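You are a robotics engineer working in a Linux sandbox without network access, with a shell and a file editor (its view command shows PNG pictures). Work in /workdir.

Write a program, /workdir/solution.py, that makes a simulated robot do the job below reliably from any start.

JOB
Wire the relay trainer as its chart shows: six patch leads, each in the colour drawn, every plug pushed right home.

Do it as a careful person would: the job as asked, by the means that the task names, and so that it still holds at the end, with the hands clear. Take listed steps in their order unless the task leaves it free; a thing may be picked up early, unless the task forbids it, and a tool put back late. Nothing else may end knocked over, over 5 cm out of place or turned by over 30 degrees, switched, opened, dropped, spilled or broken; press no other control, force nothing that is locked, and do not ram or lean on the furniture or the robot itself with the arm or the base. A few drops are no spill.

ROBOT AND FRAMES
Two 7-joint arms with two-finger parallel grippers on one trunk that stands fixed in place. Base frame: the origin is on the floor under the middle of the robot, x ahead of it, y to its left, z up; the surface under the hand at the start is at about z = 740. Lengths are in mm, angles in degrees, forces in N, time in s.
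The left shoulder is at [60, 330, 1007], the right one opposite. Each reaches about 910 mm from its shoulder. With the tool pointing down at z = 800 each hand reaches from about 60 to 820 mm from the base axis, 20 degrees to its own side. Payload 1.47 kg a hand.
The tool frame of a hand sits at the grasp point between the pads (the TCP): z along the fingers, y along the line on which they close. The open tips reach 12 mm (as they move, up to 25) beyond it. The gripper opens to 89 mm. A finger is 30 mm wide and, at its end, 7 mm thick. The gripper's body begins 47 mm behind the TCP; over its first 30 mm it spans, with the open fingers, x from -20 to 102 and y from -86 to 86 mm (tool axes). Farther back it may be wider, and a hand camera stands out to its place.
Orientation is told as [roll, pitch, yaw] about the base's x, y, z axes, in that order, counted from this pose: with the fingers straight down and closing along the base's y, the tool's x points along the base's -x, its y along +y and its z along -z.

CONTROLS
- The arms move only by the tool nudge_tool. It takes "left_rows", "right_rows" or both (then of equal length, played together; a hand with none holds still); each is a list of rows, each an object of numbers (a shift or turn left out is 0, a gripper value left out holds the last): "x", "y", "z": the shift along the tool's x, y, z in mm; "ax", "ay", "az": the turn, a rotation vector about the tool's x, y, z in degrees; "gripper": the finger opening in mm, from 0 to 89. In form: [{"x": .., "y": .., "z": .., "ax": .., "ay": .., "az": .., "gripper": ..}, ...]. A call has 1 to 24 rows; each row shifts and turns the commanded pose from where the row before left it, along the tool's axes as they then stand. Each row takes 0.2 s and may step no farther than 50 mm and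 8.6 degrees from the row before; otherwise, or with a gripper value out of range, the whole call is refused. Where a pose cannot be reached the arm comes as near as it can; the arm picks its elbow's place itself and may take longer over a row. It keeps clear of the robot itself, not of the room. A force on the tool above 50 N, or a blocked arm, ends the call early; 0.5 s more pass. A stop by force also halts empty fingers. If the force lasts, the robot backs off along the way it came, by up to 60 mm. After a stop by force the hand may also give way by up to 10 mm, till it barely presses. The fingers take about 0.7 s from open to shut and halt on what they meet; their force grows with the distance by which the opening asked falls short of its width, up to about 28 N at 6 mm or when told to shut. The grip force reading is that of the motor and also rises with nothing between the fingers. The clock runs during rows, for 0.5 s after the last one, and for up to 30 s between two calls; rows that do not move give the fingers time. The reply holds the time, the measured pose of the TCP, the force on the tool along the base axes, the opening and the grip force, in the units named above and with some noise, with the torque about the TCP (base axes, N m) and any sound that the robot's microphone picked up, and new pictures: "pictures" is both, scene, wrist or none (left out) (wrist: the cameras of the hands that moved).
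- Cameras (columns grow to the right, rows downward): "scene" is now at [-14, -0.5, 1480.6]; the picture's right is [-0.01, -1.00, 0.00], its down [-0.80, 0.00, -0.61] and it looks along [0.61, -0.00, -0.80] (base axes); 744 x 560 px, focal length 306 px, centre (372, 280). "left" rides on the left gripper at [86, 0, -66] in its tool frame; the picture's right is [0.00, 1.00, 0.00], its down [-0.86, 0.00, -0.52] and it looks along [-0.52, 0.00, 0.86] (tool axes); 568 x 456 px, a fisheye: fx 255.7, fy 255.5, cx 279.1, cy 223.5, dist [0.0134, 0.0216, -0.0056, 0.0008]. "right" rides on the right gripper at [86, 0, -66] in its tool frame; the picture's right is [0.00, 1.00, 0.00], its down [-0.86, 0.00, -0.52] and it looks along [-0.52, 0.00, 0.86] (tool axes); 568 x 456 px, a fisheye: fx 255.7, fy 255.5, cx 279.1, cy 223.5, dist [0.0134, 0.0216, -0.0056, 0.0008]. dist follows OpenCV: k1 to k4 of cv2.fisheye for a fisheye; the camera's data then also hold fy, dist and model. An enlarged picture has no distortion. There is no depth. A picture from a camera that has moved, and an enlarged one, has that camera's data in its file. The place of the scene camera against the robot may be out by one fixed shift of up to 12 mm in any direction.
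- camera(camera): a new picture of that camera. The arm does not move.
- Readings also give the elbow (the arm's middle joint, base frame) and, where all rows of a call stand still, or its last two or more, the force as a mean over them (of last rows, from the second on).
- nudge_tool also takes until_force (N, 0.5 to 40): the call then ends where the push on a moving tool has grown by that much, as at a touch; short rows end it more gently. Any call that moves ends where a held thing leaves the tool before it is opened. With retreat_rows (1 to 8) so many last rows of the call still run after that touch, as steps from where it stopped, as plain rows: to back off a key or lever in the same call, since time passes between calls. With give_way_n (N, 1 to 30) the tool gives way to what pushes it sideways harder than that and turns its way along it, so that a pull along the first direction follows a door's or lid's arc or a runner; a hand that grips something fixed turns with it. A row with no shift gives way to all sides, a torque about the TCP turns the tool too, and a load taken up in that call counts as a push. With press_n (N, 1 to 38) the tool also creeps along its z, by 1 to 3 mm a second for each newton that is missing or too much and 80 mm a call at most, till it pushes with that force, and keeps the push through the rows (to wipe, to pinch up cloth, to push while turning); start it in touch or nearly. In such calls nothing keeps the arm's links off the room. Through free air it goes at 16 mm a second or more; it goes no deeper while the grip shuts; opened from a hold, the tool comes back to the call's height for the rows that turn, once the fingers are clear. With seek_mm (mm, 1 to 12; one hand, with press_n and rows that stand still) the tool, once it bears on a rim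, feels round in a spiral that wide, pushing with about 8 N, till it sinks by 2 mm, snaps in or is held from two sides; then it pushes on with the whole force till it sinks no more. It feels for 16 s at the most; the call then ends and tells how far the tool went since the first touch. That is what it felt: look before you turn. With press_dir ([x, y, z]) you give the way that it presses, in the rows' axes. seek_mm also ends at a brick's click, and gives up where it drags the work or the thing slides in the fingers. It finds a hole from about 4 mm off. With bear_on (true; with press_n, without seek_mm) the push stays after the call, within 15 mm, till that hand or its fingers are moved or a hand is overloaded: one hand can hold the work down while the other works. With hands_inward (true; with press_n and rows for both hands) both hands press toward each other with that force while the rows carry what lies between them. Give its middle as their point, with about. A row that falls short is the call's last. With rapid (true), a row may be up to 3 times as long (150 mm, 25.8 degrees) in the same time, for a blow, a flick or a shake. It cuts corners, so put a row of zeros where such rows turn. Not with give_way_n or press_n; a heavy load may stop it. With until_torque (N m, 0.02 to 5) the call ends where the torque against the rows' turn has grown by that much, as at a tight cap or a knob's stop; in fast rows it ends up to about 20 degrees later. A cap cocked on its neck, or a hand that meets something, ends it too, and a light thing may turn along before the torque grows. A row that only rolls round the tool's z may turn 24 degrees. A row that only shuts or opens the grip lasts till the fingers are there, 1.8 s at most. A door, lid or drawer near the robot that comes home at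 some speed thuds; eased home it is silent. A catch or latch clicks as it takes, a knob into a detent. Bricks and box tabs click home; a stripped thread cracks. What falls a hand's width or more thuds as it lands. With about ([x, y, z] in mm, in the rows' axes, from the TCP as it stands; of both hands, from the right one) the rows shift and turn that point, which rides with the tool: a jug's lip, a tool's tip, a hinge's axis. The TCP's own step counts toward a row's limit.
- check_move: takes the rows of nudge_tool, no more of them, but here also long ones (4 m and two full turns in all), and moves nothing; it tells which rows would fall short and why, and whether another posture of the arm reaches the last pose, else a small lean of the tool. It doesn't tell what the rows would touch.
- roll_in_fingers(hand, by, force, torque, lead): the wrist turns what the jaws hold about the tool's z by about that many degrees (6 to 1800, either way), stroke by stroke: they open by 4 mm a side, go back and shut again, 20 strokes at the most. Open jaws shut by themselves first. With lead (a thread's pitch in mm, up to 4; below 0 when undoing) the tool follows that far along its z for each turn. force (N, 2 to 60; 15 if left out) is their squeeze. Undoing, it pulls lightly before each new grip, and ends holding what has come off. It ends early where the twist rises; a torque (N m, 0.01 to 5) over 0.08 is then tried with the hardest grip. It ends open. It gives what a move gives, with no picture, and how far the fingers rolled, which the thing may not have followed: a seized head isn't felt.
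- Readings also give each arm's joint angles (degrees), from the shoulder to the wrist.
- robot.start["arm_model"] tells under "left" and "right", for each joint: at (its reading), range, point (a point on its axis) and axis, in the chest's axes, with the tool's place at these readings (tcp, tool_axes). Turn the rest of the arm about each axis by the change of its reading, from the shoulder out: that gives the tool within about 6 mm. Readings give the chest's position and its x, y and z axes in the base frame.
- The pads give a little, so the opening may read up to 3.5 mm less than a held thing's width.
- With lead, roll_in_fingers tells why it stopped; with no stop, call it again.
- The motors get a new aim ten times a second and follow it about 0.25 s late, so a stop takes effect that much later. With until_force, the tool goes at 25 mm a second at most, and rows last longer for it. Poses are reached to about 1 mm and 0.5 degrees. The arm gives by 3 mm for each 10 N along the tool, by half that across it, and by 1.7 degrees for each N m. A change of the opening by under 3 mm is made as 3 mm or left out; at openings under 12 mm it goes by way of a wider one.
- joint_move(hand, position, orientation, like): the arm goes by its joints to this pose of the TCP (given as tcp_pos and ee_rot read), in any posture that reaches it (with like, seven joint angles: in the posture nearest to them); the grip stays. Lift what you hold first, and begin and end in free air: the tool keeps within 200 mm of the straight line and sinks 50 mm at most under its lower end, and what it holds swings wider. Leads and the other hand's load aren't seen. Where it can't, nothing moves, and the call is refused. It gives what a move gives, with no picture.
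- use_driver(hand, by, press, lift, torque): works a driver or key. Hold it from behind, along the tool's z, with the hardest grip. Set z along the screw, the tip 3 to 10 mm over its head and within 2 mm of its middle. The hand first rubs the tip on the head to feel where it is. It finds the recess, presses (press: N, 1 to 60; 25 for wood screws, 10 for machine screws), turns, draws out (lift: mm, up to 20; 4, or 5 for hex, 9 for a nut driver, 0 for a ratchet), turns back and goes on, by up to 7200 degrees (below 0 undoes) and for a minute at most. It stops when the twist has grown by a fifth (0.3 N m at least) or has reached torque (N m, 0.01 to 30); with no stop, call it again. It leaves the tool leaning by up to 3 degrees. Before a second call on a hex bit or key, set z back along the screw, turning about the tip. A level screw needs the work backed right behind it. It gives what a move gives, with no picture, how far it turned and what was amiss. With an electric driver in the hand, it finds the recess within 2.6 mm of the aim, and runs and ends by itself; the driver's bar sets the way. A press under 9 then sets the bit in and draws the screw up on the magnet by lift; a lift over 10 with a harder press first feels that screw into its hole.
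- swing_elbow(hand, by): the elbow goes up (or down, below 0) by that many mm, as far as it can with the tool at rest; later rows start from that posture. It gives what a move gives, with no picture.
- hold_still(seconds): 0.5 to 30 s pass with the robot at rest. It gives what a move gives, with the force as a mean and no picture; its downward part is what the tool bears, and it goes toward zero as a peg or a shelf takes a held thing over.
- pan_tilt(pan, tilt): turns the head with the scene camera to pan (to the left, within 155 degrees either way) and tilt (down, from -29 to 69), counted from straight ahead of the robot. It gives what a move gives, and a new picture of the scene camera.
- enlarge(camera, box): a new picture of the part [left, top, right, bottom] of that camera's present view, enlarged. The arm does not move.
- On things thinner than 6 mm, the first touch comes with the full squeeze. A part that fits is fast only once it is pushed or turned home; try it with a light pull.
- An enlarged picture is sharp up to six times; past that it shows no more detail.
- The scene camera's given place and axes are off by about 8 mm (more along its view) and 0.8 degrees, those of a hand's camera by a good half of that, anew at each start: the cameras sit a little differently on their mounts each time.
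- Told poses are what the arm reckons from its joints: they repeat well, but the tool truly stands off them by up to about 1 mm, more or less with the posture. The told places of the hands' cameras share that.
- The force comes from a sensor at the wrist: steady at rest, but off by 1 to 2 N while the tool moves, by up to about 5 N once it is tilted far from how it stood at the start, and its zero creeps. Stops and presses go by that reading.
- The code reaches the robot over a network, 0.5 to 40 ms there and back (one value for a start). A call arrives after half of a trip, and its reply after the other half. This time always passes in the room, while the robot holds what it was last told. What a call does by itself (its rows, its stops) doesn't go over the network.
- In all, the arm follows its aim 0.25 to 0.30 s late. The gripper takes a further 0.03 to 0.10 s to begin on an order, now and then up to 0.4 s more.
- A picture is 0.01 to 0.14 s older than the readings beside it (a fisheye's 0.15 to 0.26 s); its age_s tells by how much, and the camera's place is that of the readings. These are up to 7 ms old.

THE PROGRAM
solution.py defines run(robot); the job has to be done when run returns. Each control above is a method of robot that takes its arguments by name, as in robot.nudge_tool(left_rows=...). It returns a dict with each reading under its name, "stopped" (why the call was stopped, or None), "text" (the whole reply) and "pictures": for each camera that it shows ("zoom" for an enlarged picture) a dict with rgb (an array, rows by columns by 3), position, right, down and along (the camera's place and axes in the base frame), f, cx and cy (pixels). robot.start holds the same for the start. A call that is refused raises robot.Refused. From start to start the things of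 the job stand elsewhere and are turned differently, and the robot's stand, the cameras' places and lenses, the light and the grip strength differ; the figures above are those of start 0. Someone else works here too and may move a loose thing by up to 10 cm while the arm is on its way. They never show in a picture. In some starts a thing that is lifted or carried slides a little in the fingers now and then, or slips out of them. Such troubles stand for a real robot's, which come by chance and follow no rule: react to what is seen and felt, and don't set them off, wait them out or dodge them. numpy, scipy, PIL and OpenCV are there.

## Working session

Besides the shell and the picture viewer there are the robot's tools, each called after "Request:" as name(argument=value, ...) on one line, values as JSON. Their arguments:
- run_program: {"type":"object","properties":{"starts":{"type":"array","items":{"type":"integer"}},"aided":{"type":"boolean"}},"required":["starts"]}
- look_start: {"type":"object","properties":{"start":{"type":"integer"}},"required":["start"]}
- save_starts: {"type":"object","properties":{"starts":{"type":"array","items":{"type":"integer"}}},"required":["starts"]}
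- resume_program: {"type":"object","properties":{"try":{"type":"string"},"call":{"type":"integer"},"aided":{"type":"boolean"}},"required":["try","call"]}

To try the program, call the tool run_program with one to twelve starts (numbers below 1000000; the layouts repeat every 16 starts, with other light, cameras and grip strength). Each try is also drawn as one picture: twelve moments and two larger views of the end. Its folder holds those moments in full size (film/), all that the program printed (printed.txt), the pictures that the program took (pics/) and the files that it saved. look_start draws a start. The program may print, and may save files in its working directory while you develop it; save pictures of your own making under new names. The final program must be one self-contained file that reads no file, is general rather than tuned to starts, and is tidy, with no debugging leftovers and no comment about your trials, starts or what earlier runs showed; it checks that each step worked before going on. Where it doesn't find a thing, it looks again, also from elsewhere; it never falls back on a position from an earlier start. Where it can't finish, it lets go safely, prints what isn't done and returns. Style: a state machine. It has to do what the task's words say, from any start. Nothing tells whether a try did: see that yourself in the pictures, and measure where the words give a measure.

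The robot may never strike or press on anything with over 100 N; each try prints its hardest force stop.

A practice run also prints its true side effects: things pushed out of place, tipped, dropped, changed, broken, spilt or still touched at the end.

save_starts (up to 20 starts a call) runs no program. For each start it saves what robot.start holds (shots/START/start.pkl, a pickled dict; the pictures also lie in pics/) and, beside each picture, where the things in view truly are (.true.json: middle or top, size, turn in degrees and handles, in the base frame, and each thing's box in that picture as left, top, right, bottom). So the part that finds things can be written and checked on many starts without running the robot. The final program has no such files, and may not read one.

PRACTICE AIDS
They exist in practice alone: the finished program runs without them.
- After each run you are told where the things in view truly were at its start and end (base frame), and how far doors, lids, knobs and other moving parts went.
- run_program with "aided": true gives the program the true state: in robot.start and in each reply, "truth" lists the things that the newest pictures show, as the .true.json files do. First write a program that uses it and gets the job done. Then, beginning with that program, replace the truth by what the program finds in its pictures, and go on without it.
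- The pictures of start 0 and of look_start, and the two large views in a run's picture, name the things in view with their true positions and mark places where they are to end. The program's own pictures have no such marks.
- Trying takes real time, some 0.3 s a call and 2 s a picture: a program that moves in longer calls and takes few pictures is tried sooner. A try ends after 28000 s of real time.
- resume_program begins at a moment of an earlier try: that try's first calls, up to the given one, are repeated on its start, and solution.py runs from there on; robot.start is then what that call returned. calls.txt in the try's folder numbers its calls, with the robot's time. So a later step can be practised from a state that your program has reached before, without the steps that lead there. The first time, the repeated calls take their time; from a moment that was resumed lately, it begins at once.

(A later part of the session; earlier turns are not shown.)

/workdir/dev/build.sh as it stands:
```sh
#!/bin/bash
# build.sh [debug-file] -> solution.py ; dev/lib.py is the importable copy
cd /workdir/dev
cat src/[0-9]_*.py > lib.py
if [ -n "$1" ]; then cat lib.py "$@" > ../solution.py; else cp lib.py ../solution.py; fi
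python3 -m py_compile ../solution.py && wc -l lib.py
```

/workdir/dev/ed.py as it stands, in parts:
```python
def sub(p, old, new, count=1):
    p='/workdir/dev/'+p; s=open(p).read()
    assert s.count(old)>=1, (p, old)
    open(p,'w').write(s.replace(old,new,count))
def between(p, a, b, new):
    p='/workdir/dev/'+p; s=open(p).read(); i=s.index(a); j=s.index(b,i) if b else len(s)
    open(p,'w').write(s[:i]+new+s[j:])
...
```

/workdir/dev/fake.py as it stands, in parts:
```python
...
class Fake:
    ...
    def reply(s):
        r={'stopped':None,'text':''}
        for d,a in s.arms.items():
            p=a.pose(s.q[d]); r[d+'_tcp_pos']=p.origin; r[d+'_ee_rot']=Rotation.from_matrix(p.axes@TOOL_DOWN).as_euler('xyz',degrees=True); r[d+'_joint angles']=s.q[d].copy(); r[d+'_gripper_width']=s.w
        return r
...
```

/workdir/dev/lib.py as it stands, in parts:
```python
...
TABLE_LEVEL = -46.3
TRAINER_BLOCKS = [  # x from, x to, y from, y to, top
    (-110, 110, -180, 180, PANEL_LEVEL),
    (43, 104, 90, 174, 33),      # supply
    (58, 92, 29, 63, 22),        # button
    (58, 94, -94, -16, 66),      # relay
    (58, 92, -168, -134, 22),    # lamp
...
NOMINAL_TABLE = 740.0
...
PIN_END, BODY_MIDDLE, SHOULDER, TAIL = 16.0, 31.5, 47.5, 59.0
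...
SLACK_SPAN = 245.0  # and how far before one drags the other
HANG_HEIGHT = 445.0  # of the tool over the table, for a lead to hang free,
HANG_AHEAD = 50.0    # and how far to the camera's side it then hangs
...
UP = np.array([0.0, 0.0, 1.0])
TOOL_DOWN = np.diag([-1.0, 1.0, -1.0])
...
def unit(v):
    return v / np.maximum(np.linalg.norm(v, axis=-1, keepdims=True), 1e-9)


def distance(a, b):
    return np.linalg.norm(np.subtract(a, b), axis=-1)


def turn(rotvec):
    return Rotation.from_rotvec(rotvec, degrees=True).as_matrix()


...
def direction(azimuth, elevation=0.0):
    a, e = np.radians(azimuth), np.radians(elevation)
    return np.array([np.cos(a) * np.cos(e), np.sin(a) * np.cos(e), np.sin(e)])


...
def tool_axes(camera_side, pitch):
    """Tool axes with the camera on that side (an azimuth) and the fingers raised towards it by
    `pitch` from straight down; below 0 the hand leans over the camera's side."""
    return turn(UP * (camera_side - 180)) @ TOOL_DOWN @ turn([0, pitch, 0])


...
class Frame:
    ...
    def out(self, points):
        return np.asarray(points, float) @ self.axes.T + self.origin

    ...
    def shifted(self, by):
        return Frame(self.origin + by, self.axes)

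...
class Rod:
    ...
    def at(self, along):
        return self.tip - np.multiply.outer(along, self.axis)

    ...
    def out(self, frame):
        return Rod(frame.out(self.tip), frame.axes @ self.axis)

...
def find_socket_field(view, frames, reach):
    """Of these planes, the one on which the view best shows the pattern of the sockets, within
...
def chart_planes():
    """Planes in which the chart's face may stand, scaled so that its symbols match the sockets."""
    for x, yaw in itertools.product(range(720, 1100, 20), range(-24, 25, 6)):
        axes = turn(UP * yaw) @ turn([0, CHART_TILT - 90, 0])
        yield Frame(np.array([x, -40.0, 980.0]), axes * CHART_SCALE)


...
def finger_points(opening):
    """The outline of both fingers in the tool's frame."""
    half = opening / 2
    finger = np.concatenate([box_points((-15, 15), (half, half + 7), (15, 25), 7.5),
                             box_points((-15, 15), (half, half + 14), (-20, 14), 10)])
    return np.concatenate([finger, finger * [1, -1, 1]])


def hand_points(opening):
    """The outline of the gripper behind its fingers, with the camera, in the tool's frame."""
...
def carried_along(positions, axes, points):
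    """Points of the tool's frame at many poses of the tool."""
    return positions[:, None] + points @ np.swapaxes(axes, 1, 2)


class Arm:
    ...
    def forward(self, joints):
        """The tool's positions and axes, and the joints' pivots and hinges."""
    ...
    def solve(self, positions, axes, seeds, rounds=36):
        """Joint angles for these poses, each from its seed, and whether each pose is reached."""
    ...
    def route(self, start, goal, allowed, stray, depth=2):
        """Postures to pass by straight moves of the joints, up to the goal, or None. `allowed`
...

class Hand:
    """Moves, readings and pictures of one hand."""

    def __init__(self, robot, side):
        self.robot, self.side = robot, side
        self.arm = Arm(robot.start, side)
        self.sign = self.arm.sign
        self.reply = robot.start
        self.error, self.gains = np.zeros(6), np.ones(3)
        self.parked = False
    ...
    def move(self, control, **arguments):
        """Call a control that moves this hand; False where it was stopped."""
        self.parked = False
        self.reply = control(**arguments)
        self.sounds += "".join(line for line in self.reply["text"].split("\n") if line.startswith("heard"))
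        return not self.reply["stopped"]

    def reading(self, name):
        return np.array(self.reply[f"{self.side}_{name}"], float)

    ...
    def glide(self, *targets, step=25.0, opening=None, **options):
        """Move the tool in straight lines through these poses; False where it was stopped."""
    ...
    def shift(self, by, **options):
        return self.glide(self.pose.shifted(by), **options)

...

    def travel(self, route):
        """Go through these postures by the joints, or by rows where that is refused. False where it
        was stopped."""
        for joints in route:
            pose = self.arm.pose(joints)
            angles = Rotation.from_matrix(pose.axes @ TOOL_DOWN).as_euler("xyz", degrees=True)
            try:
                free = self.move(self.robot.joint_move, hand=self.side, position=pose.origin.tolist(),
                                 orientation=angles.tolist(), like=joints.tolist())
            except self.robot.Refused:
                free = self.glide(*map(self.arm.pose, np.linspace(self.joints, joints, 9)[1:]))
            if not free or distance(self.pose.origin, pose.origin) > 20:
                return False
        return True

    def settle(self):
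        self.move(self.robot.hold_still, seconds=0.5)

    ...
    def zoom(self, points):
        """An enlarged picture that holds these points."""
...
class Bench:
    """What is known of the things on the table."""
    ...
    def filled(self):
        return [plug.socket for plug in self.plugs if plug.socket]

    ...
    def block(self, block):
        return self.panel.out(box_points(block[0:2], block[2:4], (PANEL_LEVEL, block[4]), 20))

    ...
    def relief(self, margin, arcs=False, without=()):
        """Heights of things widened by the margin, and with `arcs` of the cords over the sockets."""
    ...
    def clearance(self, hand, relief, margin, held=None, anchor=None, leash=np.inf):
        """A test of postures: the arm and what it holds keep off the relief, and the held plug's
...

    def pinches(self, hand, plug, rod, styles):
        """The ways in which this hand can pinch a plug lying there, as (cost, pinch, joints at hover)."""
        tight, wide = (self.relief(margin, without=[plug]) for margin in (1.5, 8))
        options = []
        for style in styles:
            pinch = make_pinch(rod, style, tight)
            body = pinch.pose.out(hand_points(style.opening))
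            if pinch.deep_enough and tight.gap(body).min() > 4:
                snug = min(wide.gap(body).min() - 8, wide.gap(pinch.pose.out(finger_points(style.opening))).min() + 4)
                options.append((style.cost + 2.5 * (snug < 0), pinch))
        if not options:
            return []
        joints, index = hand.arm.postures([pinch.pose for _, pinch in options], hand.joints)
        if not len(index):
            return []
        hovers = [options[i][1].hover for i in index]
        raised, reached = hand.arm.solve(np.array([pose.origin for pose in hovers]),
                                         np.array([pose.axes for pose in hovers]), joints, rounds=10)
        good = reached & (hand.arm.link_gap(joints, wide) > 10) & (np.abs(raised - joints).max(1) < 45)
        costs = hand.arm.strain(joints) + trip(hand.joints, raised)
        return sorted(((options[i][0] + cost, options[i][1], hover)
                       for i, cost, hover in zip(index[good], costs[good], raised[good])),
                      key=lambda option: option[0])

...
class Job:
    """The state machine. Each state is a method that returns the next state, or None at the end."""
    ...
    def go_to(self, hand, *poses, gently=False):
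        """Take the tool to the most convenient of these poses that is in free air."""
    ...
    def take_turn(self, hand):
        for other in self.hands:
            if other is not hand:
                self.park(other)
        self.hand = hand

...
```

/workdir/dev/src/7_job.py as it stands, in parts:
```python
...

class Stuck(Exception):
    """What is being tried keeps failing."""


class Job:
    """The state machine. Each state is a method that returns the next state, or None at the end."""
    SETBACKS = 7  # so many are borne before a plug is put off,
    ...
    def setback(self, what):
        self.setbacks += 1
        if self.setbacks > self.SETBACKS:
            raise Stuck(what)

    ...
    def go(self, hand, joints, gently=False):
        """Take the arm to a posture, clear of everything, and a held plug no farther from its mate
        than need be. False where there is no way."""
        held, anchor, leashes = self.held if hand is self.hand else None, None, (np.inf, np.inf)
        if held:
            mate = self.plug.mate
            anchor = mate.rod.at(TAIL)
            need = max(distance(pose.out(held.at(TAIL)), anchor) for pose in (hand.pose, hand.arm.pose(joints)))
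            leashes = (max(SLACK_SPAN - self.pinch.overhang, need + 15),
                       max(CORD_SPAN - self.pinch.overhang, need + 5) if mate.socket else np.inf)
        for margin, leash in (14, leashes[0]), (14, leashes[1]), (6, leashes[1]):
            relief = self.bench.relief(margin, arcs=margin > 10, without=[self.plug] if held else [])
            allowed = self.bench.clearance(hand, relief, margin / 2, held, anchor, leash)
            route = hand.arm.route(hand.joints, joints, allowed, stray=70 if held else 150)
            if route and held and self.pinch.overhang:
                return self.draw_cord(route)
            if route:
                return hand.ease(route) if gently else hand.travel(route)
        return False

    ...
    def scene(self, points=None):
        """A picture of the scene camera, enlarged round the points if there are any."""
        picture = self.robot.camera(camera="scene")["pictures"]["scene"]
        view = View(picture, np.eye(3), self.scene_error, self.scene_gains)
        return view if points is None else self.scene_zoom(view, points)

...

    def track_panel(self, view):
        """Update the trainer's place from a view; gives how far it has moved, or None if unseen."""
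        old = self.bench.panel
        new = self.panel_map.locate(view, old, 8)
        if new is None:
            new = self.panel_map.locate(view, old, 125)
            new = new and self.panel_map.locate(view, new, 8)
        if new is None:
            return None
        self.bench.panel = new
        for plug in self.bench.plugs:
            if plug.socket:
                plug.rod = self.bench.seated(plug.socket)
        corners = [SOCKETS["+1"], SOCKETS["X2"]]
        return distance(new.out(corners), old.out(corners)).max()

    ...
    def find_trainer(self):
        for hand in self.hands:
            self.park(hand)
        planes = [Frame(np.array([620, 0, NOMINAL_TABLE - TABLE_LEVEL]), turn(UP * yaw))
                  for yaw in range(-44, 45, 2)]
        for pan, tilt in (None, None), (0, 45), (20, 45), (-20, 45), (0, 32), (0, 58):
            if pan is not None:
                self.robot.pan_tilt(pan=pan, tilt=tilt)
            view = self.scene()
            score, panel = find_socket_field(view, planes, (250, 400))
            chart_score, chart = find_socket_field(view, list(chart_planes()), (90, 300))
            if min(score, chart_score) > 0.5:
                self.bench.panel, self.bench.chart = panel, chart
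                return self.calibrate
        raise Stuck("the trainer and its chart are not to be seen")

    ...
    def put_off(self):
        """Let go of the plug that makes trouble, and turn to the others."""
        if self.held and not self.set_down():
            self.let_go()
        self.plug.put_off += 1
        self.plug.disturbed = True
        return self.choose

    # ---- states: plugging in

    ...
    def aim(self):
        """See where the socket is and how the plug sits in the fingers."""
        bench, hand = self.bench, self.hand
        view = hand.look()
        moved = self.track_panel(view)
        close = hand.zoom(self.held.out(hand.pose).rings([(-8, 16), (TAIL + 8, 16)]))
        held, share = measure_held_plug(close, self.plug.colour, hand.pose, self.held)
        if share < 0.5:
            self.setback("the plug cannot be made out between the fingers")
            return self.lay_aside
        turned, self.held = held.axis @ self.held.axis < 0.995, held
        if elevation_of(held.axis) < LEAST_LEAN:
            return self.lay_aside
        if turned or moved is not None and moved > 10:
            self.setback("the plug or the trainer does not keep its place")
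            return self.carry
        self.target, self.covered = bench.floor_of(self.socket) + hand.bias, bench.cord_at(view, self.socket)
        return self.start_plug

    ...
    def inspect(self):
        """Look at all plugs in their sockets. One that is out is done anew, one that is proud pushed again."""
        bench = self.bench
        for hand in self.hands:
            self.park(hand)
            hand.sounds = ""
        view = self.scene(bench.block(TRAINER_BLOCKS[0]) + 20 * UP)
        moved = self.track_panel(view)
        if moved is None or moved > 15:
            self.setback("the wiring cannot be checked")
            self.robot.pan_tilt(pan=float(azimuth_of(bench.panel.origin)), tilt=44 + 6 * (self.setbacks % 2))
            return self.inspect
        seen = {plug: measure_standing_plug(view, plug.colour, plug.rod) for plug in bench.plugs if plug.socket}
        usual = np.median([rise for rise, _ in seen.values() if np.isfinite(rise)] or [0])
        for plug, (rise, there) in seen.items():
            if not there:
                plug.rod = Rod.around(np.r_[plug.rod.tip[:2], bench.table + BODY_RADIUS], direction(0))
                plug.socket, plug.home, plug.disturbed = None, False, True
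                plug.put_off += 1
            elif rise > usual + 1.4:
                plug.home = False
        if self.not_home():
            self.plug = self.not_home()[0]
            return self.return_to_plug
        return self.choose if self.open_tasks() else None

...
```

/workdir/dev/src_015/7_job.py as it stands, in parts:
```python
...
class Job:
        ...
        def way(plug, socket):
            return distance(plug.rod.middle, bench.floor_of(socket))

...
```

```bash
cd /workdir/dev; cp -r src src_029; cat ed.py; cat > p30.py <<'E'
from ed import *
sub(H,'''HANG_HEIGHT = 445.0''','''LOOP_REACH = 140.0  # how far the loop of a wired lead may stand out from between its plugs
SNAG_FORCE = 10.0   # more than the force sensor is ever off by
HANG_HEIGHT = 445.0''')
sub(N,'''class Hand:
''','''class Stuck(Exception):
    """What is being tried keeps failing, or would do harm."""


class Hand:
''')
sub(J,'''class Stuck(Exception):
    """What is being tried keeps failing."""


''','')
between(N,'    def travel(self, route):','    def settle(self):','''    def swing(self, joints):
        """Go to this posture by the joints, or by rows where that is refused. False where it was stopped."""
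        pose = self.arm.pose(joints)
        angles = Rotation.from_matrix(pose.axes @ TOOL_DOWN).as_euler("xyz", degrees=True)
        try:
            free = self.move(self.robot.joint_move, hand=self.side, position=pose.origin.tolist(),
                             orientation=angles.tolist(), like=joints.tolist())
        except self.robot.Refused:
            free = self.glide(*map(self.arm.pose, np.linspace(self.joints, joints, 9)[1:]))
        return free and distance(self.pose.origin, pose.origin) < 20

    def travel(self, route):
        """Go through these postures, and back where something pulls at the hand. False where it was stopped."""
        for joints in route:
            before = self.joints
            free = self.swing(joints)
            if np.linalg.norm(self.reading("force")) > SNAG_FORCE:
                self.swing(before)
                raise Stuck(f"the {self.side} hand has caught on something")
            if not free:
                return False
        return True

''')
sub(L,'''    def pinches(self, hand''','''    def way_over_loops(self, hand, goal):
        """Postures up to the goal by which an empty hand cannot hook a wired lead: straight up out of
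        reach of the loops, across, and straight down. None where there is no such way."""
        middles = [(plug.rod.at(TAIL) + plug.mate.rod.at(TAIL)) / 2
                   for plug in self.plugs if plug.socket and plug.mate.socket]
        outline = np.concatenate([finger_points(40), hand_points(40)])
        clear = self.clearance(hand, self.relief(14, arcs=True), 7)

        def off_loops(joints):
            points = carried_along(*hand.arm.forward(joints)[:2], outline)
            return distance(points[:, :, None], np.reshape(middles, (-1, 3))).min((1, 2), initial=np.inf) > LOOP_REACH

        ends = []
        for joints in hand.joints, goal:
            pose = hand.arm.pose(joints)
            raised, reached = hand.arm.solve(pose.origin + np.outer(range(20, 201, 20), UP), pose.axes,
                                             [joints] * 10, rounds=10)
            options = np.array([joints, *raised[reached]])
            ends += list(options[off_loops(options)][:1])
        across = len(ends) == 2 and hand.arm.route(*ends, lambda joints: clear(joints) & off_loops(joints), stray=150)
        if not across:
            return None
        postures = [hand.joints, ends[0], *across, goal]
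        return [joints for before, joints in itertools.pairwise(postures) if np.any(joints != before)]

    def pinches(self, hand''')
sub(J,'''        if held:
            mate = self.plug.mate
''','''        route = None if held else self.bench.way_over_loops(hand, joints)
        if route:
            return hand.travel(route)
        if held:
            mate = self.plug.mate
''')
sub(J,'''    def track_panel(self, view):''','''    def spot_panel(self, view):
        """The trainer's rough place, wherever it stands in a view of the whole table, or None."""
        middle = np.array([620, 0, self.bench.table - TABLE_LEVEL])
        score, panel = find_socket_field(view, [Frame(middle, turn(UP * yaw)) for yaw in range(-44, 45, 2)], (250, 400))
        return panel if score > 0.5 else None

    def track_panel(self, view):''')
sub(J,'''        planes = [Frame(np.array([620, 0, NOMINAL_TABLE - TABLE_LEVEL]), turn(UP * yaw))
                  for yaw in range(-44, 45, 2)]
''','')
sub(J,'''            score, panel = find_socket_field(view, planes, (250, 400))
            chart_score, chart = find_socket_field(view, list(chart_planes()), (90, 300))
            if min(score, chart_score) > 0.5:
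''','''            panel = self.spot_panel(view)
            score, chart = find_socket_field(view, list(chart_planes()), (90, 300))
            if panel and score > 0.5:
''')
sub(J,'''        """Let go of the plug that makes trouble, and turn to the others."""''','''        """Let go of the plug that makes trouble, and check the work so far before turning to the others."""''')
sub(J,'''        self.plug.disturbed = True
        return self.choose
''','''        self.plug.disturbed = True
        self.plug, self.setbacks = None, 0
        return self.inspect
''')
sub(J,'''        moved = self.track_panel(view)
        close = hand.zoom(''','''        moved = self.track_panel(view)
        if moved is None:
            raise Stuck("the trainer is not where it was")
        close = hand.zoom(''')
sub(J,'if turned or moved is not None and moved > 10:','if turned or moved > 10:')
sub(J,'''            self.setback("the wiring cannot be checked")
''','''            self.setback("the wiring cannot be checked")
            if moved is None:
                bench.panel = self.spot_panel(self.scene()) or bench.panel
''')
E
python p30.py; sed -n '/    def go(self/,/    def draw_cord/p' src/7_job.py; awk 'length>120{print FILENAME": "FNR}' src/*; cat x3.py drop.py | head -60
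```

```text
def sub(p, old, new, count=1):
    p='/workdir/dev/'+p; s=open(p).read()
    assert s.count(old)>=1, (p, old)
    open(p,'w').write(s.replace(old,new,count))
def between(p, a, b, new):
    p='/workdir/dev/'+p; s=open(p).read(); i=s.index(a); j=s.index(b,i) if b else len(s)
    open(p,'w').write(s[:i]+new+s[j:])
H,V,P,C,A,N,L,J=['src/'+n+'.py' for n in '0_head 1_view 2_plugs 3_chart 4_arm 5_hand 6_plan 7_job'.split()]
    def go(self, hand, joints, gently=False):
        """Take the arm to a posture, clear of everything, and a held plug no farther from its mate
        than need be. False where there is no way."""
        held, anchor, leashes = self.held if hand is self.hand else None, None, (np.inf, np.inf)
        route = None if held else self.bench.way_over_loops(hand, joints)
        if route:
            return hand.travel(route)
        if held:
            mate = self.plug.mate
            anchor = mate.rod.at(TAIL)
            need = max(distance(pose.out(held.at(TAIL)), anchor) for pose in (hand.pose, hand.arm.pose(joints)))
            leashes = (max(SLACK_SPAN - self.pinch.overhang, need + 15),
                       max(CORD_SPAN - self.pinch.overhang, need + 5) if mate.socket else np.inf)
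        for margin, leash in (14, leashes[0]), (14, leashes[1]), (6, leashes[1]):
            relief = self.bench.relief(margin, arcs=margin > 10, without=[self.plug] if held else [])
            allowed = self.bench.clearance(hand, relief, margin / 2, held, anchor, leash)
            route = hand.arm.route(hand.joints, joints, allowed, stray=70 if held else 150)
            if route and held and self.pinch.overhang:
                return self.draw_cord(route)
            if route:
                return hand.ease(route) if gently else hand.travel(route)
        return False

    def draw_cord(self, route):

_ot=Job.open_tasks
Job.open_tasks=lambda j:[t for t in _ot(j) if set(t[2])<={'X2','-2'}]
_ho=Job.hover_over
def _hover(j,ways):
    if j.plug.colour=='blue' and j.plug.mate.socket:
        return _ho(j,lambda h: ways(h) if h.side=='left' else []) or _ho(j,ways)
    return _ho(j,ways)
Job.hover_over=_hover
_la=Bench.landings
Bench.landings=lambda b,h,p,s,hd,last:[(c+(50 if s=='-2' else 0)+(abs(azimuth_of(r.axis)%360-b.panel.yaw-130)/5 if s=='X2' else 0),r) for c,r in _la(b,h,p,s,hd,last)]
WAYS_OUT[:0]=[(8,24,2.5)]
Job.finish=lambda j:None

# ---- practice only: let the plug fall now and then, to exercise the recovery
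_rng = np.random.default_rng()
_move = Hand.move
_count = dict(n=0, at=sorted(_rng.choice(70, 2, replace=False).tolist()))
def _dropping(self, control, **k):
    r = _move(self, control, **k); R = self.robot; j = R.job
    if j.held and self is j.hand and R.state in ('pinch_plug', 'hoist', 'carry') and j.holding() and not _count.get('busy'):
        _count['n'] += 1
        if _count['n'] - 1 in _count['at']:
            _count['busy'] = True; print('  !! DROP in', R.state, j.plug.colour, j.socket, 'mate', j.plug.mate.socket, self.pose.origin)
            self.grip(30, wait=2); self.grip(0, wait=2); _count['busy'] = False
    return r
Hand.move = _dropping
```

```bash
cd /workdir/dev; cat > p31.py <<'E'
from ed import *
sub(J,'''        route = None if held else self.bench.way_over_loops(hand, joints)
        if route:
            return hand.travel(route)
''','')
sub(J,'''if mate.socket else np.inf)
''','''if mate.socket else np.inf)
        elif route := self.bench.way_over_loops(hand, joints):
            return hand.travel(route)
''')
E
python p31.py; cat >> debug.py <<'E'
_wol = Bench.way_over_loops
def _way(b, hand, goal):
    c0 = _tm.process_time(); r = _wol(b, hand, goal)
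    print('   loops', 'NONE' if not r else len(r), [int(hand.arm.pose(q).origin[2]) for q in r or []], f'cpu{_tm.process_time() - c0:.1f}')
    return r
Bench.way_over_loops = _way
E
cat > x4.py <<'E'

_ot=Job.open_tasks
Job.open_tasks=lambda j:[t for t in _ot(j) if set(t[2])<={'S4','A1','A2','-1'}]
_rp=Job.reach_plug; _done=[]; _rng=np.random.default_rng()
def _reach(j):
    if len(j.bench.filled())==2 and len(_done)<3 and 'hit' not in _done:
        _done.append(1); b=j.bench; h=j.hands[0]; j.take_turn(h); j.robot.state='X'
        view=j.scene(b.block(TRAINER_BLOCKS[0])+20*UP)
        for k in range(4):
            a=_rng.uniform(-30,140); mid=b.panel.out([-40,17,62+_rng.uniform(0,25)])+_rng.normal(size=3)*[15,15,0]
            p0=Frame(mid-_rng.uniform(0,60)*direction(a),tool_axes(0,0)); p1=Frame(mid+260*direction(a if a>60 else a+180)+10*UP,tool_axes(0,0))
            if not j.go_to(h,p0.shifted(160*UP)): continue
            h.glide(p0,until_force=4,step=15,opening=24)
            q,ok=h.arm.solve(p1.origin[None],p1.axes,[h.joints])
            print('   SWEEP',a,ok)
            if ok[0]:
                try: h.travel([q[0]])
                except Stuck: _done.append('hit'); raise
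    return _rp(j)
Job.reach_plug=_reach
E
./build.sh debug.py x4.py
```

```text
2157 lib.py
```

Request:
run_program(starts=[94,78,88,89,90,92])

```text
start 94: the program ran to its end; ended at 398 s after 230 calls; force stops 1, the hardest at 50 N; side effects: none; picture: runs/030_start94/film.png
truly, at the start (base frame, mm): red patch lead middle [574.0, 221.0, 743.0]; red plug middle [516.0, 112.0, 746.0], turned 23.0 degrees; red plug middle [562.0, 98.0, 746.0], turned 18.0 degrees; red patch lead middle [698.0, -549.0, 745.0]; red plug middle [637.0, -449.0, 746.0], turned -165.0 degrees; red plug middle [680.0, -422.0, 747.0], turned 13.0 degrees; yellow patch lead middle [662.0, 256.0, 743.0]; yellow plug middle [644.0, 134.0, 746.0], turned 146.0 degrees; yellow plug middle [692.0, 137.0, 746.0], turned 102.0 degrees; yellow patch lead middle [738.0, -552.0, 743.0]; yellow plug middle [746.0, -427.0, 746.0], turned 168.0 degrees; yellow plug middle [790.0, -444.0, 746.0], turned -7.0 degrees; blue patch lead middle [756.0, 241.0, 743.0]; blue plug middle [726.0, 122.0, 746.0], turned 25.0 degrees; blue plug middle [773.0, 119.0, 746.0], turned 112.0 degrees; blue patch lead middle [562.0, -507.0, 743.0]
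truly, at the end (base frame, mm): red patch lead middle [574.0, 221.0, 743.0]; red plug middle [516.0, 112.0, 746.0], turned 23.0 degrees; red plug middle [562.0, 98.0, 746.0], turned 18.0 degrees; red patch lead middle [698.0, -549.0, 745.0]; red plug middle [637.0, -449.0, 746.0], turned -165.0 degrees; red plug middle [680.0, -422.0, 747.0], turned 13.0 degrees; yellow patch lead middle [570.0, -190.0, 826.0]; yellow plug middle [582.0, -158.0, 799.0], turned 144.0 degrees; yellow plug middle [523.0, -98.0, 799.0], turned -157.0 degrees; yellow patch lead middle [738.0, -552.0, 743.0]; yellow plug middle [746.0, -427.0, 746.0], turned 168.0 degrees; yellow plug middle [790.0, -444.0, 746.0], turned -7.0 degrees; blue patch lead middle [590.0, -67.0, 861.0]; blue plug middle [520.0, -155.0, 799.0], turned 178.0 degrees; blue plug middle [528.0, 7.0, 799.0], turned 23.0 degrees; blue patch lead middle [562.0, -507.0, 743.0]
home 4 setbacks 0 ['Not done: the red lead from +1 to S3.', 'Not done: the red lead from +2 to 11.', 'Not done: the yellow lead from X1 to 14.', 'Not done: the blue lead from -2 to X2.']

start 78: the program ran to its end; ended at 404 s after 234 calls; force stops 0; side effects: none; picture: runs/030_start78/film.png
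truly, at the start (base frame, mm): red patch lead middle [574.0, 221.0, 743.0]; red plug middle [516.0, 112.0, 746.0], turned 23.0 degrees; red plug middle [562.0, 98.0, 746.0], turned 18.0 degrees; red patch lead middle [698.0, -549.0, 745.0]; red plug middle [637.0, -449.0, 746.0], turned -165.0 degrees; red plug middle [680.0, -422.0, 747.0], turned 13.0 degrees; yellow patch lead middle [662.0, 256.0, 743.0]; yellow plug middle [644.0, 134.0, 746.0], turned 146.0 degrees; yellow plug middle [692.0, 137.0, 746.0], turned 102.0 degrees; yellow patch lead middle [738.0, -552.0, 743.0]; yellow plug middle [746.0, -427.0, 746.0], turned 168.0 degrees; yellow plug middle [790.0, -444.0, 746.0], turned -7.0 degrees; blue patch lead middle [756.0, 241.0, 743.0]; blue plug middle [726.0, 122.0, 746.0], turned 25.0 degrees; blue plug middle [773.0, 119.0, 746.0], turned 112.0 degrees; blue patch lead middle [562.0, -507.0, 743.0]
truly, at the end (base frame, mm): red patch lead middle [574.0, 221.0, 743.0]; red plug middle [516.0, 112.0, 746.0], turned 23.0 degrees; red plug middle [562.0, 98.0, 746.0], turned 18.0 degrees; red patch lead middle [698.0, -549.0, 745.0]; red plug middle [637.0, -449.0, 746.0], turned -165.0 degrees; red plug middle [680.0, -422.0, 747.0], turned 13.0 degrees; yellow patch lead middle [565.0, -192.0, 821.0]; yellow plug middle [582.0, -158.0, 799.0], turned 142.0 degrees; yellow plug middle [523.0, -98.0, 799.0], turned -169.0 degrees; yellow patch lead middle [738.0, -552.0, 743.0]; yellow plug middle [746.0, -427.0, 746.0], turned 168.0 degrees; yellow plug middle [790.0, -444.0, 746.0], turned -7.0 degrees; blue patch lead middle [591.0, -67.0, 853.0]; blue plug middle [520.0, -155.0, 799.0], turned -177.0 degrees; blue plug middle [528.0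, 7.0, 799.0], turned 12.0 degrees; blue patch lead middle [562.0, -507.0, 743.0]
home 4 setbacks 0 ['Not done: the red lead from +1 to S3.', 'Not done: the red lead from +2 to 11.', 'Not done: the yellow lead from X1 to 14.', 'Not done: the blue lead from -2 to X2.']

start 88: the program ran to its end; ended at 414 s after 240 calls; force stops 1, the hardest at 71 N; side effects: trainer was pushed out of place; picture: runs/030_start88/film.png
truly, at the start (base frame, mm): red patch lead middle [595.0, 397.0, 743.0]; red plug middle [516.0, 301.0, 746.0], turned -20.0 degrees; red plug middle [560.0, 279.0, 747.0], turned -171.0 degrees; red patch lead middle [672.0, -375.0, 743.0]; red plug middle [626.0, -260.0, 746.0], turned 159.0 degrees; red plug middle [673.0, -251.0, 746.0], turned 29.0 degrees; yellow patch lead middle [630.0, 387.0, 743.0]; yellow plug middle [603.0, 271.0, 746.0], turned 6.0 degrees; yellow plug middle [654.0, 262.0, 746.0], turned 2.0 degrees; yellow patch lead middle [751.0, -401.0, 743.0]; yellow plug middle [740.0, -278.0, 746.0], turned 153.0 degrees; yellow plug middle [787.0, -283.0, 746.0], turned 21.0 degrees; blue patch lead middle [744.0, 406.0, 743.0]; blue plug middle [727.0, 284.0, 746.0], turned 31.0 degrees; blue plug middle [774.0, 287.0, 746.0], turned 118.0 degrees; blue patch lead middle [545.0, -354.0, 743.0]
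truly, at the end (base frame, mm): red patch lead middle [624.0, 365.0, 744.0]; red plug middle [524.0, 427.0, 747.0], turned 179.0 degrees; red plug middle [509.0, 390.0, 746.0], turned -97.0 degrees; red patch lead middle [672.0, -375.0, 743.0]; red plug middle [626.0, -260.0, 746.0], turned 159.0 degrees; red plug middle [673.0, -251.0, 746.0], turned 29.0 degrees; yellow patch lead middle [503.0, 157.0, 825.0]; yellow plug middle [520.0, 165.0, 799.0], turned 141.0 degrees; yellow plug middle [482.0, 240.0, 799.0], turned -174.0 degrees; yellow patch lead middle [751.0, -401.0, 743.0]; yellow plug middle [740.0, -278.0, 746.0], turned 153.0 degrees; yellow plug middle [787.0, -283.0, 746.0], turned 21.0 degrees; blue patch lead middle [555.0, 245.0, 862.0]; blue plug middle [520.0, 339.0, 799.0], turned 142.0 degrees; blue plug middle [462.0, 187.0, 799.0], turned -165.0 degrees; blue patch lead middle [545.0, -354.0, 743.0]
home 4 setbacks 1 ['Put off: the left hand has caught on something.', 'Not done: the red lead from +1 to S3.', 'Not done: the red lead from +2 to 11.', 'Not done: the yellow lead from X1 to 14.', 'Not done: the blue lead from -2 to X2.']

start 89: the program ran to its end; ended at 388 s after 222 calls; force stops 0; side effects: none; picture: runs/030_start89/film.png
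truly, at the start (base frame, mm): red patch lead middle [549.0, 305.0, 743.0]; red plug middle [559.0, 182.0, 746.0], turned 55.0 degrees; red plug middle [605.0, 196.0, 746.0], turned 51.0 degrees; red patch lead middle [703.0, -448.0, 743.0]; red plug middle [678.0, -335.0, 746.0], turned 179.0 degrees; red plug middle [725.0, -320.0, 746.0], turned -179.0 degrees; yellow patch lead middle [741.0, 315.0, 743.0]; yellow plug middle [678.0, 208.0, 746.0], turned 123.0 degrees; yellow plug middle [723.0, 192.0, 746.0], turned 80.0 degrees; yellow patch lead middle [855.0, -420.0, 743.0]; yellow plug middle [784.0, -320.0, 746.0], turned -171.0 degrees; yellow plug middle [828.0, -301.0, 746.0], turned 52.0 degrees; blue patch lead middle [855.0, 291.0, 743.0]; blue plug middle [826.0, 171.0, 746.0], turned 26.0 degrees; blue plug middle [874.0, 169.0, 746.0], turned 113.0 degrees; blue patch lead middle [643.0, -476.0, 743.0]
truly, at the end (base frame, mm): red patch lead middle [549.0, 305.0, 743.0]; red plug middle [559.0, 182.0, 746.0], turned 55.0 degrees; red plug middle [605.0, 196.0, 746.0], turned 51.0 degrees; red patch lead middle [703.0, -448.0, 743.0]; red plug middle [678.0, -335.0, 746.0], turned 179.0 degrees; red plug middle [725.0, -320.0, 746.0], turned -179.0 degrees; yellow patch lead middle [626.0, -133.0, 824.0]; yellow plug middle [652.0, -95.0, 799.0], turned 147.0 degrees; yellow plug middle [585.0, -44.0, 799.0], turned -178.0 degrees; yellow patch lead middle [855.0, -420.0, 743.0]; yellow plug middle [784.0, -320.0, 746.0], turned -171.0 degrees; yellow plug middle [828.0, -301.0, 746.0], turned 52.0 degrees; blue patch lead middle [652.0, -13.0, 836.0]; blue plug middle [575.0, 60.0, 799.0], turned 178.0 degrees; blue plug middle [590.0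, -101.0, 799.0], turned -145.0 degrees; blue patch lead middle [643.0, -476.0, 743.0]
home 4 setbacks 0 ['Not done: the red lead from +1 to S3.', 'Not done: the red lead from +2 to 11.', 'Not done: the yellow lead from X1 to 14.', 'Not done: the blue lead from -2 to X2.']

start 90: the program ran to its end; ended at 406 s after 235 calls; force stops 0; side effects: none; picture: runs/030_start90/film.png
truly, at the start (base frame, mm): red patch lead middle [428.0, 263.0, 743.0]; red plug middle [413.0, 141.0, 746.0], turned 44.0 degrees; red plug middle [461.0, 144.0, 746.0], turned 39.0 degrees; red patch lead middle [652.0, -411.0, 743.0]; red plug middle [627.0, -290.0, 746.0], turned 145.0 degrees; red plug middle [675.0, -290.0, 746.0], turned 23.0 degrees; yellow patch lead middle [705.0, 318.0, 743.0]; yellow plug middle [631.0, 219.0, 746.0], turned 118.0 degrees; yellow plug middle [675.0, 199.0, 746.0], turned 74.0 degrees; yellow patch lead middle [787.0, -397.0, 743.0]; yellow plug middle [727.0, -290.0, 746.0], turned -177.0 degrees; yellow plug middle [773.0, -275.0, 746.0], turned 45.0 degrees; blue patch lead middle [804.0, 311.0, 743.0]; blue plug middle [766.0, 194.0, 746.0], turned 21.0 degrees; blue plug middle [814.0, 188.0, 746.0], turned 108.0 degrees; blue patch lead middle [472.0, -402.0, 743.0]
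truly, at the end (base frame, mm): red patch lead middle [428.0, 263.0, 743.0]; red plug middle [413.0, 141.0, 746.0], turned 44.0 degrees; red plug middle [461.0, 144.0, 746.0], turned 39.0 degrees; red patch lead middle [652.0, -411.0, 743.0]; red plug middle [627.0, -290.0, 746.0], turned 145.0 degrees; red plug middle [675.0, -290.0, 746.0], turned 23.0 degrees; yellow patch lead middle [590.0, -94.0, 824.0]; yellow plug middle [607.0, -62.0, 799.0], turned 143.0 degrees; yellow plug middle [550.0, 0.0, 799.0], turned -173.0 degrees; yellow patch lead middle [787.0, -397.0, 743.0]; yellow plug middle [727.0, -290.0, 746.0], turned -177.0 degrees; yellow plug middle [773.0, -275.0, 746.0], turned 45.0 degrees; blue patch lead middle [620.0, 13.0, 850.0]; blue plug middle [558.0, 105.0, 799.0], turned -177.0 degrees; blue plug middle [545.0, -57.0, 799.0], turned 153.0 degrees; blue patch lead middle [472.0, -402.0, 743.0]
home 4 setbacks 0 ['Not done: the red lead from +1 to S3.', 'Not done: the red lead from +2 to 11.', 'Not done: the yellow lead from X1 to 14.', 'Not done: the blue lead from -2 to X2.']

start 92: the program ran to its end; ended at 435 s after 240 calls; force stops 0; side effects: none; picture: runs/030_start92/film.png
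truly, at the start (base frame, mm): red patch lead middle [526.0, 399.0, 743.0]; red plug middle [538.0, 276.0, 746.0], turned 57.0 degrees; red plug middle [584.0, 290.0, 746.0], turned 52.0 degrees; red patch lead middle [628.0, -378.0, 743.0]; red plug middle [632.0, -255.0, 746.0], turned 131.0 degrees; red plug middle [679.0, -266.0, 746.0], turned 9.0 degrees; yellow patch lead middle [653.0, 388.0, 743.0]; yellow plug middle [645.0, 264.0, 746.0], turned 150.0 degrees; yellow plug middle [693.0, 271.0, 746.0], turned 106.0 degrees; yellow patch lead middle [743.0, -383.0, 743.0]; yellow plug middle [727.0, -261.0, 746.0], turned 162.0 degrees; yellow plug middle [774.0, -264.0, 746.0], turned 24.0 degrees; blue patch lead middle [814.0, 357.0, 743.0]; blue plug middle [767.0, 243.0, 746.0], turned 17.0 degrees; blue plug middle [814.0, 233.0, 746.0], turned 104.0 degrees; blue patch lead middle [512.0, -380.0, 743.0]
truly, at the end (base frame, mm): red patch lead middle [526.0, 399.0, 743.0]; red plug middle [538.0, 276.0, 746.0], turned 57.0 degrees; red plug middle [584.0, 290.0, 746.0], turned 52.0 degrees; red patch lead middle [628.0, -378.0, 743.0]; red plug middle [632.0, -255.0, 746.0], turned 131.0 degrees; red plug middle [679.0, -266.0, 746.0], turned 9.0 degrees; yellow patch lead middle [589.0, -24.0, 824.0]; yellow plug middle [591.0, 3.0, 799.0], turned 158.0 degrees; yellow plug middle [527.0, 58.0, 799.0], turned -152.0 degrees; yellow patch lead middle [743.0, -383.0, 743.0]; yellow plug middle [727.0, -261.0, 746.0], turned 162.0 degrees; yellow plug middle [774.0, -264.0, 746.0], turned 24.0 degrees; blue patch lead middle [544.0, 70.0, 829.0]; blue plug middle [523.0, 163.0, 799.0], turned -173.0 degrees; blue plug middle [529.0, 1.0, 799.0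], turned -102.0 degrees; blue patch lead middle [512.0, -380.0, 743.0]
home 4 setbacks 1 ['Not done: the red lead from +1 to S3.', 'Not done: the red lead from +2 to 11.', 'Not done: the yellow lead from X1 to 14.', 'Not done: the blue lead from -2 to X2.']
```

```bash
cd /workdir; grep -h 'loops' runs/030_*/log.txt | awk '{print $2}' | sort | uniq -c; grep -h 'loops' runs/030_*/log.txt | grep -o 'cpu.*' | sort | uniq -c; for s in 94 78 88 89 90 92; do echo == $s; grep -n -B1 -A1 'NONE' runs/030_start$s/log.txt | cut -c1-150; done; grep -n -A28 'SWEEP' runs/030_start88/log.txt | cut -c1-200 | head -70
```

```text
    107 1
     37 2
     11 3
     10 4
    165 cpu0.0
== 94
== 78
== 88
== 89
== 90
== 92
150:   SWEEP 68.87785260264505 [ True]
151-   #139 joint l t238 [661.6, 258.8, 880.0] F[-0.3, -0.1, 0.3] w24.2   [8, 31, -2, 89, 1, 60, 6] 0  
152-   loops 3 [970, 1016, 1011] cpu0.0
153-   #140 joint l t239 [613.4, 127.1, 971.0] F[-0.6, -0.7, -0.2] w24.2   [19, 23, 2, 86, -1, 71, 20] 2  
154-   #141 joint l t240 [589.6, 61.3, 1016.0] F[-0.4, 0.1, 0.1] w24.2   [27, 24, 0, 77, 0, 79, 27] 0  
155-   #142 joint l t241 [566.1, -3.9, 1011.6] F[-0.2, -0.6, 0.4] w24.2   [32, 27, 2, 74, -1, 80, 34] 3  
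156-   #143 nudge l t248 [565.8, -3.7, 850.3] F[0.0, -0.3, 0.3] w24.2  {'until_force': 4}    
157:   SWEEP 106.03566326114912 [ True]
158-   #144 joint l t250 [485.3, 279.4, 861.1] F[7.3, -10.0, -5.2] w22.6   [15, 0, -8, 136, 0, 43, 6] 6  
159-   #145 joint l t251 [565.0, 105.6, 863.4] F[-0.7, -4.2, 6.1] w25.7   [25, 23, -1, 104, 0, 54, 26] 13  stopped (left hand): the force on the tool passed its limit at 71 N (the readings are from af
160-Put off: the left hand has caught on something.
161-> put_off 
162-> inspect 
163-   loops 2 [1003, 1000] cpu0.0
164-   #146 joint l t253 [565.6, 105.7, 1003.2] F[-0.1, -0.5, 0.0] w22.6   [25, 16, -1, 90, -1, 75, 25] 0  
165-   #147 joint l t255 [381.5, 599.3, 1000.2] F[0.6, -0.6, -0.1] w22.6   [-38, -11, -1, 123, 0, 68, -40] 2  
166-  !! setback 0 the wiring cannot be checked
167-> inspect 
168-   standing yellow [482.  238.6 769.5] [-1.66, 1.0]
169-   standing yellow [519.3 163.1 769.5] [-0.99, 1.0]
170-> choose 
171-> reach_plug ('blue', '-1', 'mid[774.4 286.9 746.5] az-87 el0')
172-   loops 1 [852] cpu0.0
173-   #154 joint l t262 [773.0, 297.2, 852.3] F[-0.1, -1.0, -0.2] w22.6   [-2, 54, -1, 59, 22, 64, 96] 2  
174-   Style(lean=20, roll=0, skew=15, flip=False) depth 6.5 over 0
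175-> pinch_plug ('blue', '-1', 'mid[773.5 287.1 746.4] az-88 el-0')
176-   #157 nudge l t265 [772.1, 298.9, 787.6] F[-0.2, -0.5, 0.0] w28.9      
177-   measure_lying_plug mid[774.1 286.1 746.4] az-87 el-0 share 0.96
178-   #160 nudge l t269 [772.7, 296.6, 785.5] F[0.1, -0.7, 0.1] w28.9      
179-   #161 nudge l t271 [774.4, 296.7, 768.4] F[-0.5, -0.5, 0.5] w28.9  {'until_force': 3}    stopped in row 7 (left hand): the force on the tool changed by as much as was asked; the commanded pose n
180-   #162 nudge l t272 [773.8, 296.5, 769.8] F[0.4, -0.6, 2.6] w12.9      
181-   #163 nudge l t274 [773.7, 297.1, 838.3] F[0.0, -0.5, -0.1] w12.9      
182-> hoist 
183-   #164 nudge l t279 [632.5, 393.2, 1185.5] F[0.3, -0.4, -0.4] w12.9      
184-   hang True [ 632.5  393.2 1185.5] A2 [ -1.  16.  -1.  65. -10.  89.  41.]
185-   #165 nudge l t284 [412.0, 457.2, 1183.8] F[0.1, -0.8, -0.4] w12.9      
```

```bash
cd /workdir; grep -n -i 'stop\|force on' runs/030_start94/log.txt | cut -c1-260; grep -h 'patch lead' /dev/null; tail -5 runs/029_start94/printed.txt
```

```text
51:   #57 nudge l t84 [644.4, 145.2, 768.8] F[-0.1, 0.5, 0.6] w21.6  {'until_force': 3}    stopped in row 7 (left hand): the force on the tool changed by as much as was asked; the commanded pose now lies on the row's line
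72:   #72 nudge l t118 [555.0, -131.1, 824.3] F[-0.2, -0.6, 1.0] w12.8 d-3.8 {'until_force': 3}    stopped in row 5 (left hand): the force on the tool changed by as much as was asked; the commanded pose now lies on the row's line
74:   #74 nudge l t121 [565.4, -140.2, 822.5] F[-0.6, -0.5, 0.2] w12.8 d2.4 {'until_force': 3}    stopped in row 6 (left hand): the force on the tool changed by as much as was asked; the commanded pose now lies on the row's line
76:   #76 nudge l t124 [564.4, -139.9, 813.4] F[-1.7, 0.1, 2.1] w12.8 d11.7 {'press_n': 15}    stopped in row 4 (left hand): the force on the tool passed its limit at 50 N (the readings are from after the stop); the commanded
119:   #112 nudge r t185 [489.2, -96.5, 827.5] F[0.0, 0.0, 0.3] w12.8 d-0.3 {'until_force': 3}    stopped in row 7 (right hand): the force on the tool changed by as much as was asked; the commanded pose now lies on the row's lin
121:   #114 nudge r t188 [504.4, -98.4, 822.3] F[0.0, 0.4, -0.2] w12.8 d5.7 {'until_force': 3}    stopped in row 6 (right hand): the force on the tool changed by as much as was asked; the commanded pose now lies on the row's lin
162:   #149 nudge l t251 [727.3, 132.8, 768.7] F[0.0, 0.3, 0.2] w20.8  {'until_force': 3}    stopped in row 7 (left hand): the force on the tool changed by as much as was asked; the commanded pose now lies on the row's line
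186:   #167 nudge l t289 [483.4, -153.6, 825.9] F[-0.9, -0.7, 0.3] w12.8 d-1.6 {'until_force': 3}    stopped in row 6 (left hand): the force on the tool changed by as much as was asked; the commanded pose now lies on the row's line
188:   #169 nudge l t293 [498.2, -153.2, 820.3] F[-0.7, -0.8, 1.3] w12.8 d6.1 {'until_force': 3}    stopped in row 6 (left hand): the force on the tool changed by as much as was asked; the commanded pose now lies on the row's line
234:   #209 nudge l t362 [494.6, 8.4, 825.0] F[-0.7, -0.7, 0.8] w12.8 d-2.1 {'until_force': 3}    stopped in row 6 (left hand): the force on the tool changed by as much as was asked; the commanded pose now lies on the row's line
236:   #211 nudge l t364 [509.1, 8.1, 823.4] F[-0.1, -1.7, 0.4] w12.8 d1.9 {'until_force': 3}    stopped in row 6 (left hand): the force on the tool changed by as much as was asked; the commanded pose now lies on the row's line
home 8 setbacks 38 ['Put off: a blue plug does not lie still.', 'Put off: a blue cord is caught.', 'Put off: the bore of socket -2 cannot be found.', 'Not done: the wiring cannot be checked.', 'Not done: the blue lead from -1 to A2.', 'Not done: the blue lead from -2 to X2.']
```

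```bash
cd /workdir/dev; cat > p32.py <<'E'
from ed import *
between(N,'    def travel(self, route):','    def settle(self):','''    def travel(self, route):
        """Go through these postures; False where it was stopped. Where something pulls at the hand,
        give way to it and draw the fingers out."""
        for joints in route:
            free, pull = self.swing(joints), self.reading("force")
            if np.linalg.norm(pull) > SNAG_FORCE:
                self.shift(25 * unit(pull), step=10, until_force=6)
                self.shift(-100 * self.pose.axes[:, 2], step=15, until_force=6)
                raise Stuck(f"the {self.side} hand has caught on something")
            if not free:
                return False
        return True

''')
E
python p32.py; grep -n ' 24[0-9]\.\| 25[0-2]\.' ../runs/030_start88/calls.txt; ls ../shots | head -30
cat > x5.py <<'E'

def run(robot):
    print(list(robot.start))
    h=Hand(robot,'left'); print(h.pose.origin)
    mv=Hand.move
    def move(s,c,**k):
        r=mv(s,c,**k); print(s.pose.origin,s.reading('force'),(s.reply['stopped'] or '')[:100]); return r
    Hand.move=move
    q,ok=h.arm.solve(np.array([[485.3,283,861.1]]),h.pose.axes,[h.joints])
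    try: h.travel([q[0]])
    except Stuck as e: print(e)
    robot.camera(camera='left')
    h.shift(100*UP,until_force=6)
E
./build.sh x5.py
```

```text
140:140 240.2 s joint_move
141:141 241.1 s joint_move
142:142 248.1 s nudge_tool
143:143 249.7 s joint_move
144:144 251.2 s joint_move
145:145 252.6 s joint_move
0
1
10
11
12
13
14
15
2
3
4
5
6
7
8
9
2158 lib.py
```

Request:
resume_program(try="030_start88", call=142)

```text
start 88: the program ran to its end; ended at 258 s after 5 calls; force stops 0; side effects: trainer was pushed out of place; picture: runs/031_start88/film.png
truly, at the start (base frame, mm): red patch lead middle [595.0, 397.0, 743.0]; red plug middle [516.0, 301.0, 746.0], turned -20.0 degrees; red plug middle [560.0, 279.0, 747.0], turned -171.0 degrees; red patch lead middle [672.0, -375.0, 743.0]; red plug middle [626.0, -260.0, 746.0], turned 159.0 degrees; red plug middle [673.0, -251.0, 746.0], turned 29.0 degrees; yellow patch lead middle [630.0, 387.0, 743.0]; yellow plug middle [603.0, 271.0, 746.0], turned 6.0 degrees; yellow plug middle [654.0, 262.0, 746.0], turned 2.0 degrees; yellow patch lead middle [751.0, -401.0, 743.0]; yellow plug middle [740.0, -278.0, 746.0], turned 153.0 degrees; yellow plug middle [787.0, -283.0, 746.0], turned 21.0 degrees; blue patch lead middle [744.0, 406.0, 743.0]; blue plug middle [727.0, 284.0, 746.0], turned 31.0 degrees; blue plug middle [774.0, 287.0, 746.0], turned 118.0 degrees; blue patch lead middle [545.0, -354.0, 743.0]
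truly, at the end (base frame, mm): red patch lead middle [623.0, 367.0, 744.0]; red plug middle [526.0, 433.0, 747.0], turned -138.0 degrees; red plug middle [508.0, 391.0, 747.0], turned -96.0 degrees; red patch lead middle [672.0, -375.0, 743.0]; red plug middle [626.0, -260.0, 746.0], turned 159.0 degrees; red plug middle [673.0, -251.0, 746.0], turned 29.0 degrees; yellow patch lead middle [502.0, 181.0, 825.0]; yellow plug middle [518.0, 171.0, 799.0], turned 141.0 degrees; yellow plug middle [481.0, 247.0, 799.0], turned -170.0 degrees; yellow patch lead middle [751.0, -401.0, 743.0]; yellow plug middle [740.0, -278.0, 746.0], turned 153.0 degrees; yellow plug middle [787.0, -283.0, 746.0], turned 21.0 degrees; blue patch lead middle [744.0, 414.0, 743.0]; blue plug middle [774.0, 287.0, 746.0], turned 170.0 degrees; blue patch lead middle [545.0, -354.0, 743.0]; blue plug middle [537.0, -231.0, 746.0], turned 141.0 degrees
['stopped', 'text', 'time_s', 'left_tcp_pos', 'left_ee_rot', 'left_force', 'left_torque', 'left_gripper_width', 'left_grip_force', 'left_joint angles', 'left_elbow', 'right_tcp_pos', 'right_ee_rot', 'right_force', 'right_torque', 'right_gripper_width', 'right_grip_force', 'right_joint angles', 'right_elbow', "left joints allow a turn about the tool's z of", 'chest position', 'chest axes', 'head pan, tilt', 'pictures', 'arm_model']
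[565.9  -3.6 850.4]
[487.  279.  860.5] [  7.3 -10.7  -5.2] 
[497.8 263.  851.5] [-0.3 -0.5  0.3] 
[498. 263. 887.] [-0.2 -2.6 -2. ] stopped in row 4 (left hand): the force on the tool changed by as much as was asked; the commanded p
the left hand has caught on something
[497.8 264.1 986.8] [-0.3 -0.4  0.1]
```

```bash
cd /workdir/dev; cat > p33.py <<'E'
from ed import *
sub(N,'''                self.shift(-100 * self.pose.axes[:, 2], step=15, until_force=6)
''','''                for force in 6, 8, 10:
                    if self.shift(-100 * self.pose.axes[:, 2], step=15, until_force=force):
                        break
''')
E
python p33.py; sed -n '/def swing/,/def settle/p' src/5_hand.py; ./build.sh debug.py
```

```text
    def swing(self, joints):
        """Go to this posture by the joints, or by rows where that is refused. False where it was stopped."""
        pose = self.arm.pose(joints)
        angles = Rotation.from_matrix(pose.axes @ TOOL_DOWN).as_euler("xyz", degrees=True)
        try:
            free = self.move(self.robot.joint_move, hand=self.side, position=pose.origin.tolist(),
                             orientation=angles.tolist(), like=joints.tolist())
        except self.robot.Refused:
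            free = self.glide(*map(self.arm.pose, np.linspace(self.joints, joints, 9)[1:]))
        return free and distance(self.pose.origin, pose.origin) < 20

    def travel(self, route):
        """Go through these postures; False where it was stopped. Where something pulls at the hand,
        give way to it and draw the fingers out."""
        for joints in route:
            free, pull = self.swing(joints), self.reading("force")
            if np.linalg.norm(pull) > SNAG_FORCE:
                self.shift(25 * unit(pull), step=10, until_force=6)
                for force in 6, 8, 10:
                    if self.shift(-100 * self.pose.axes[:, 2], step=15, until_force=force):
                        break
                raise Stuck(f"the {self.side} hand has caught on something")
            if not free:
                return False
        return True

    def settle(self):
2160 lib.py
```

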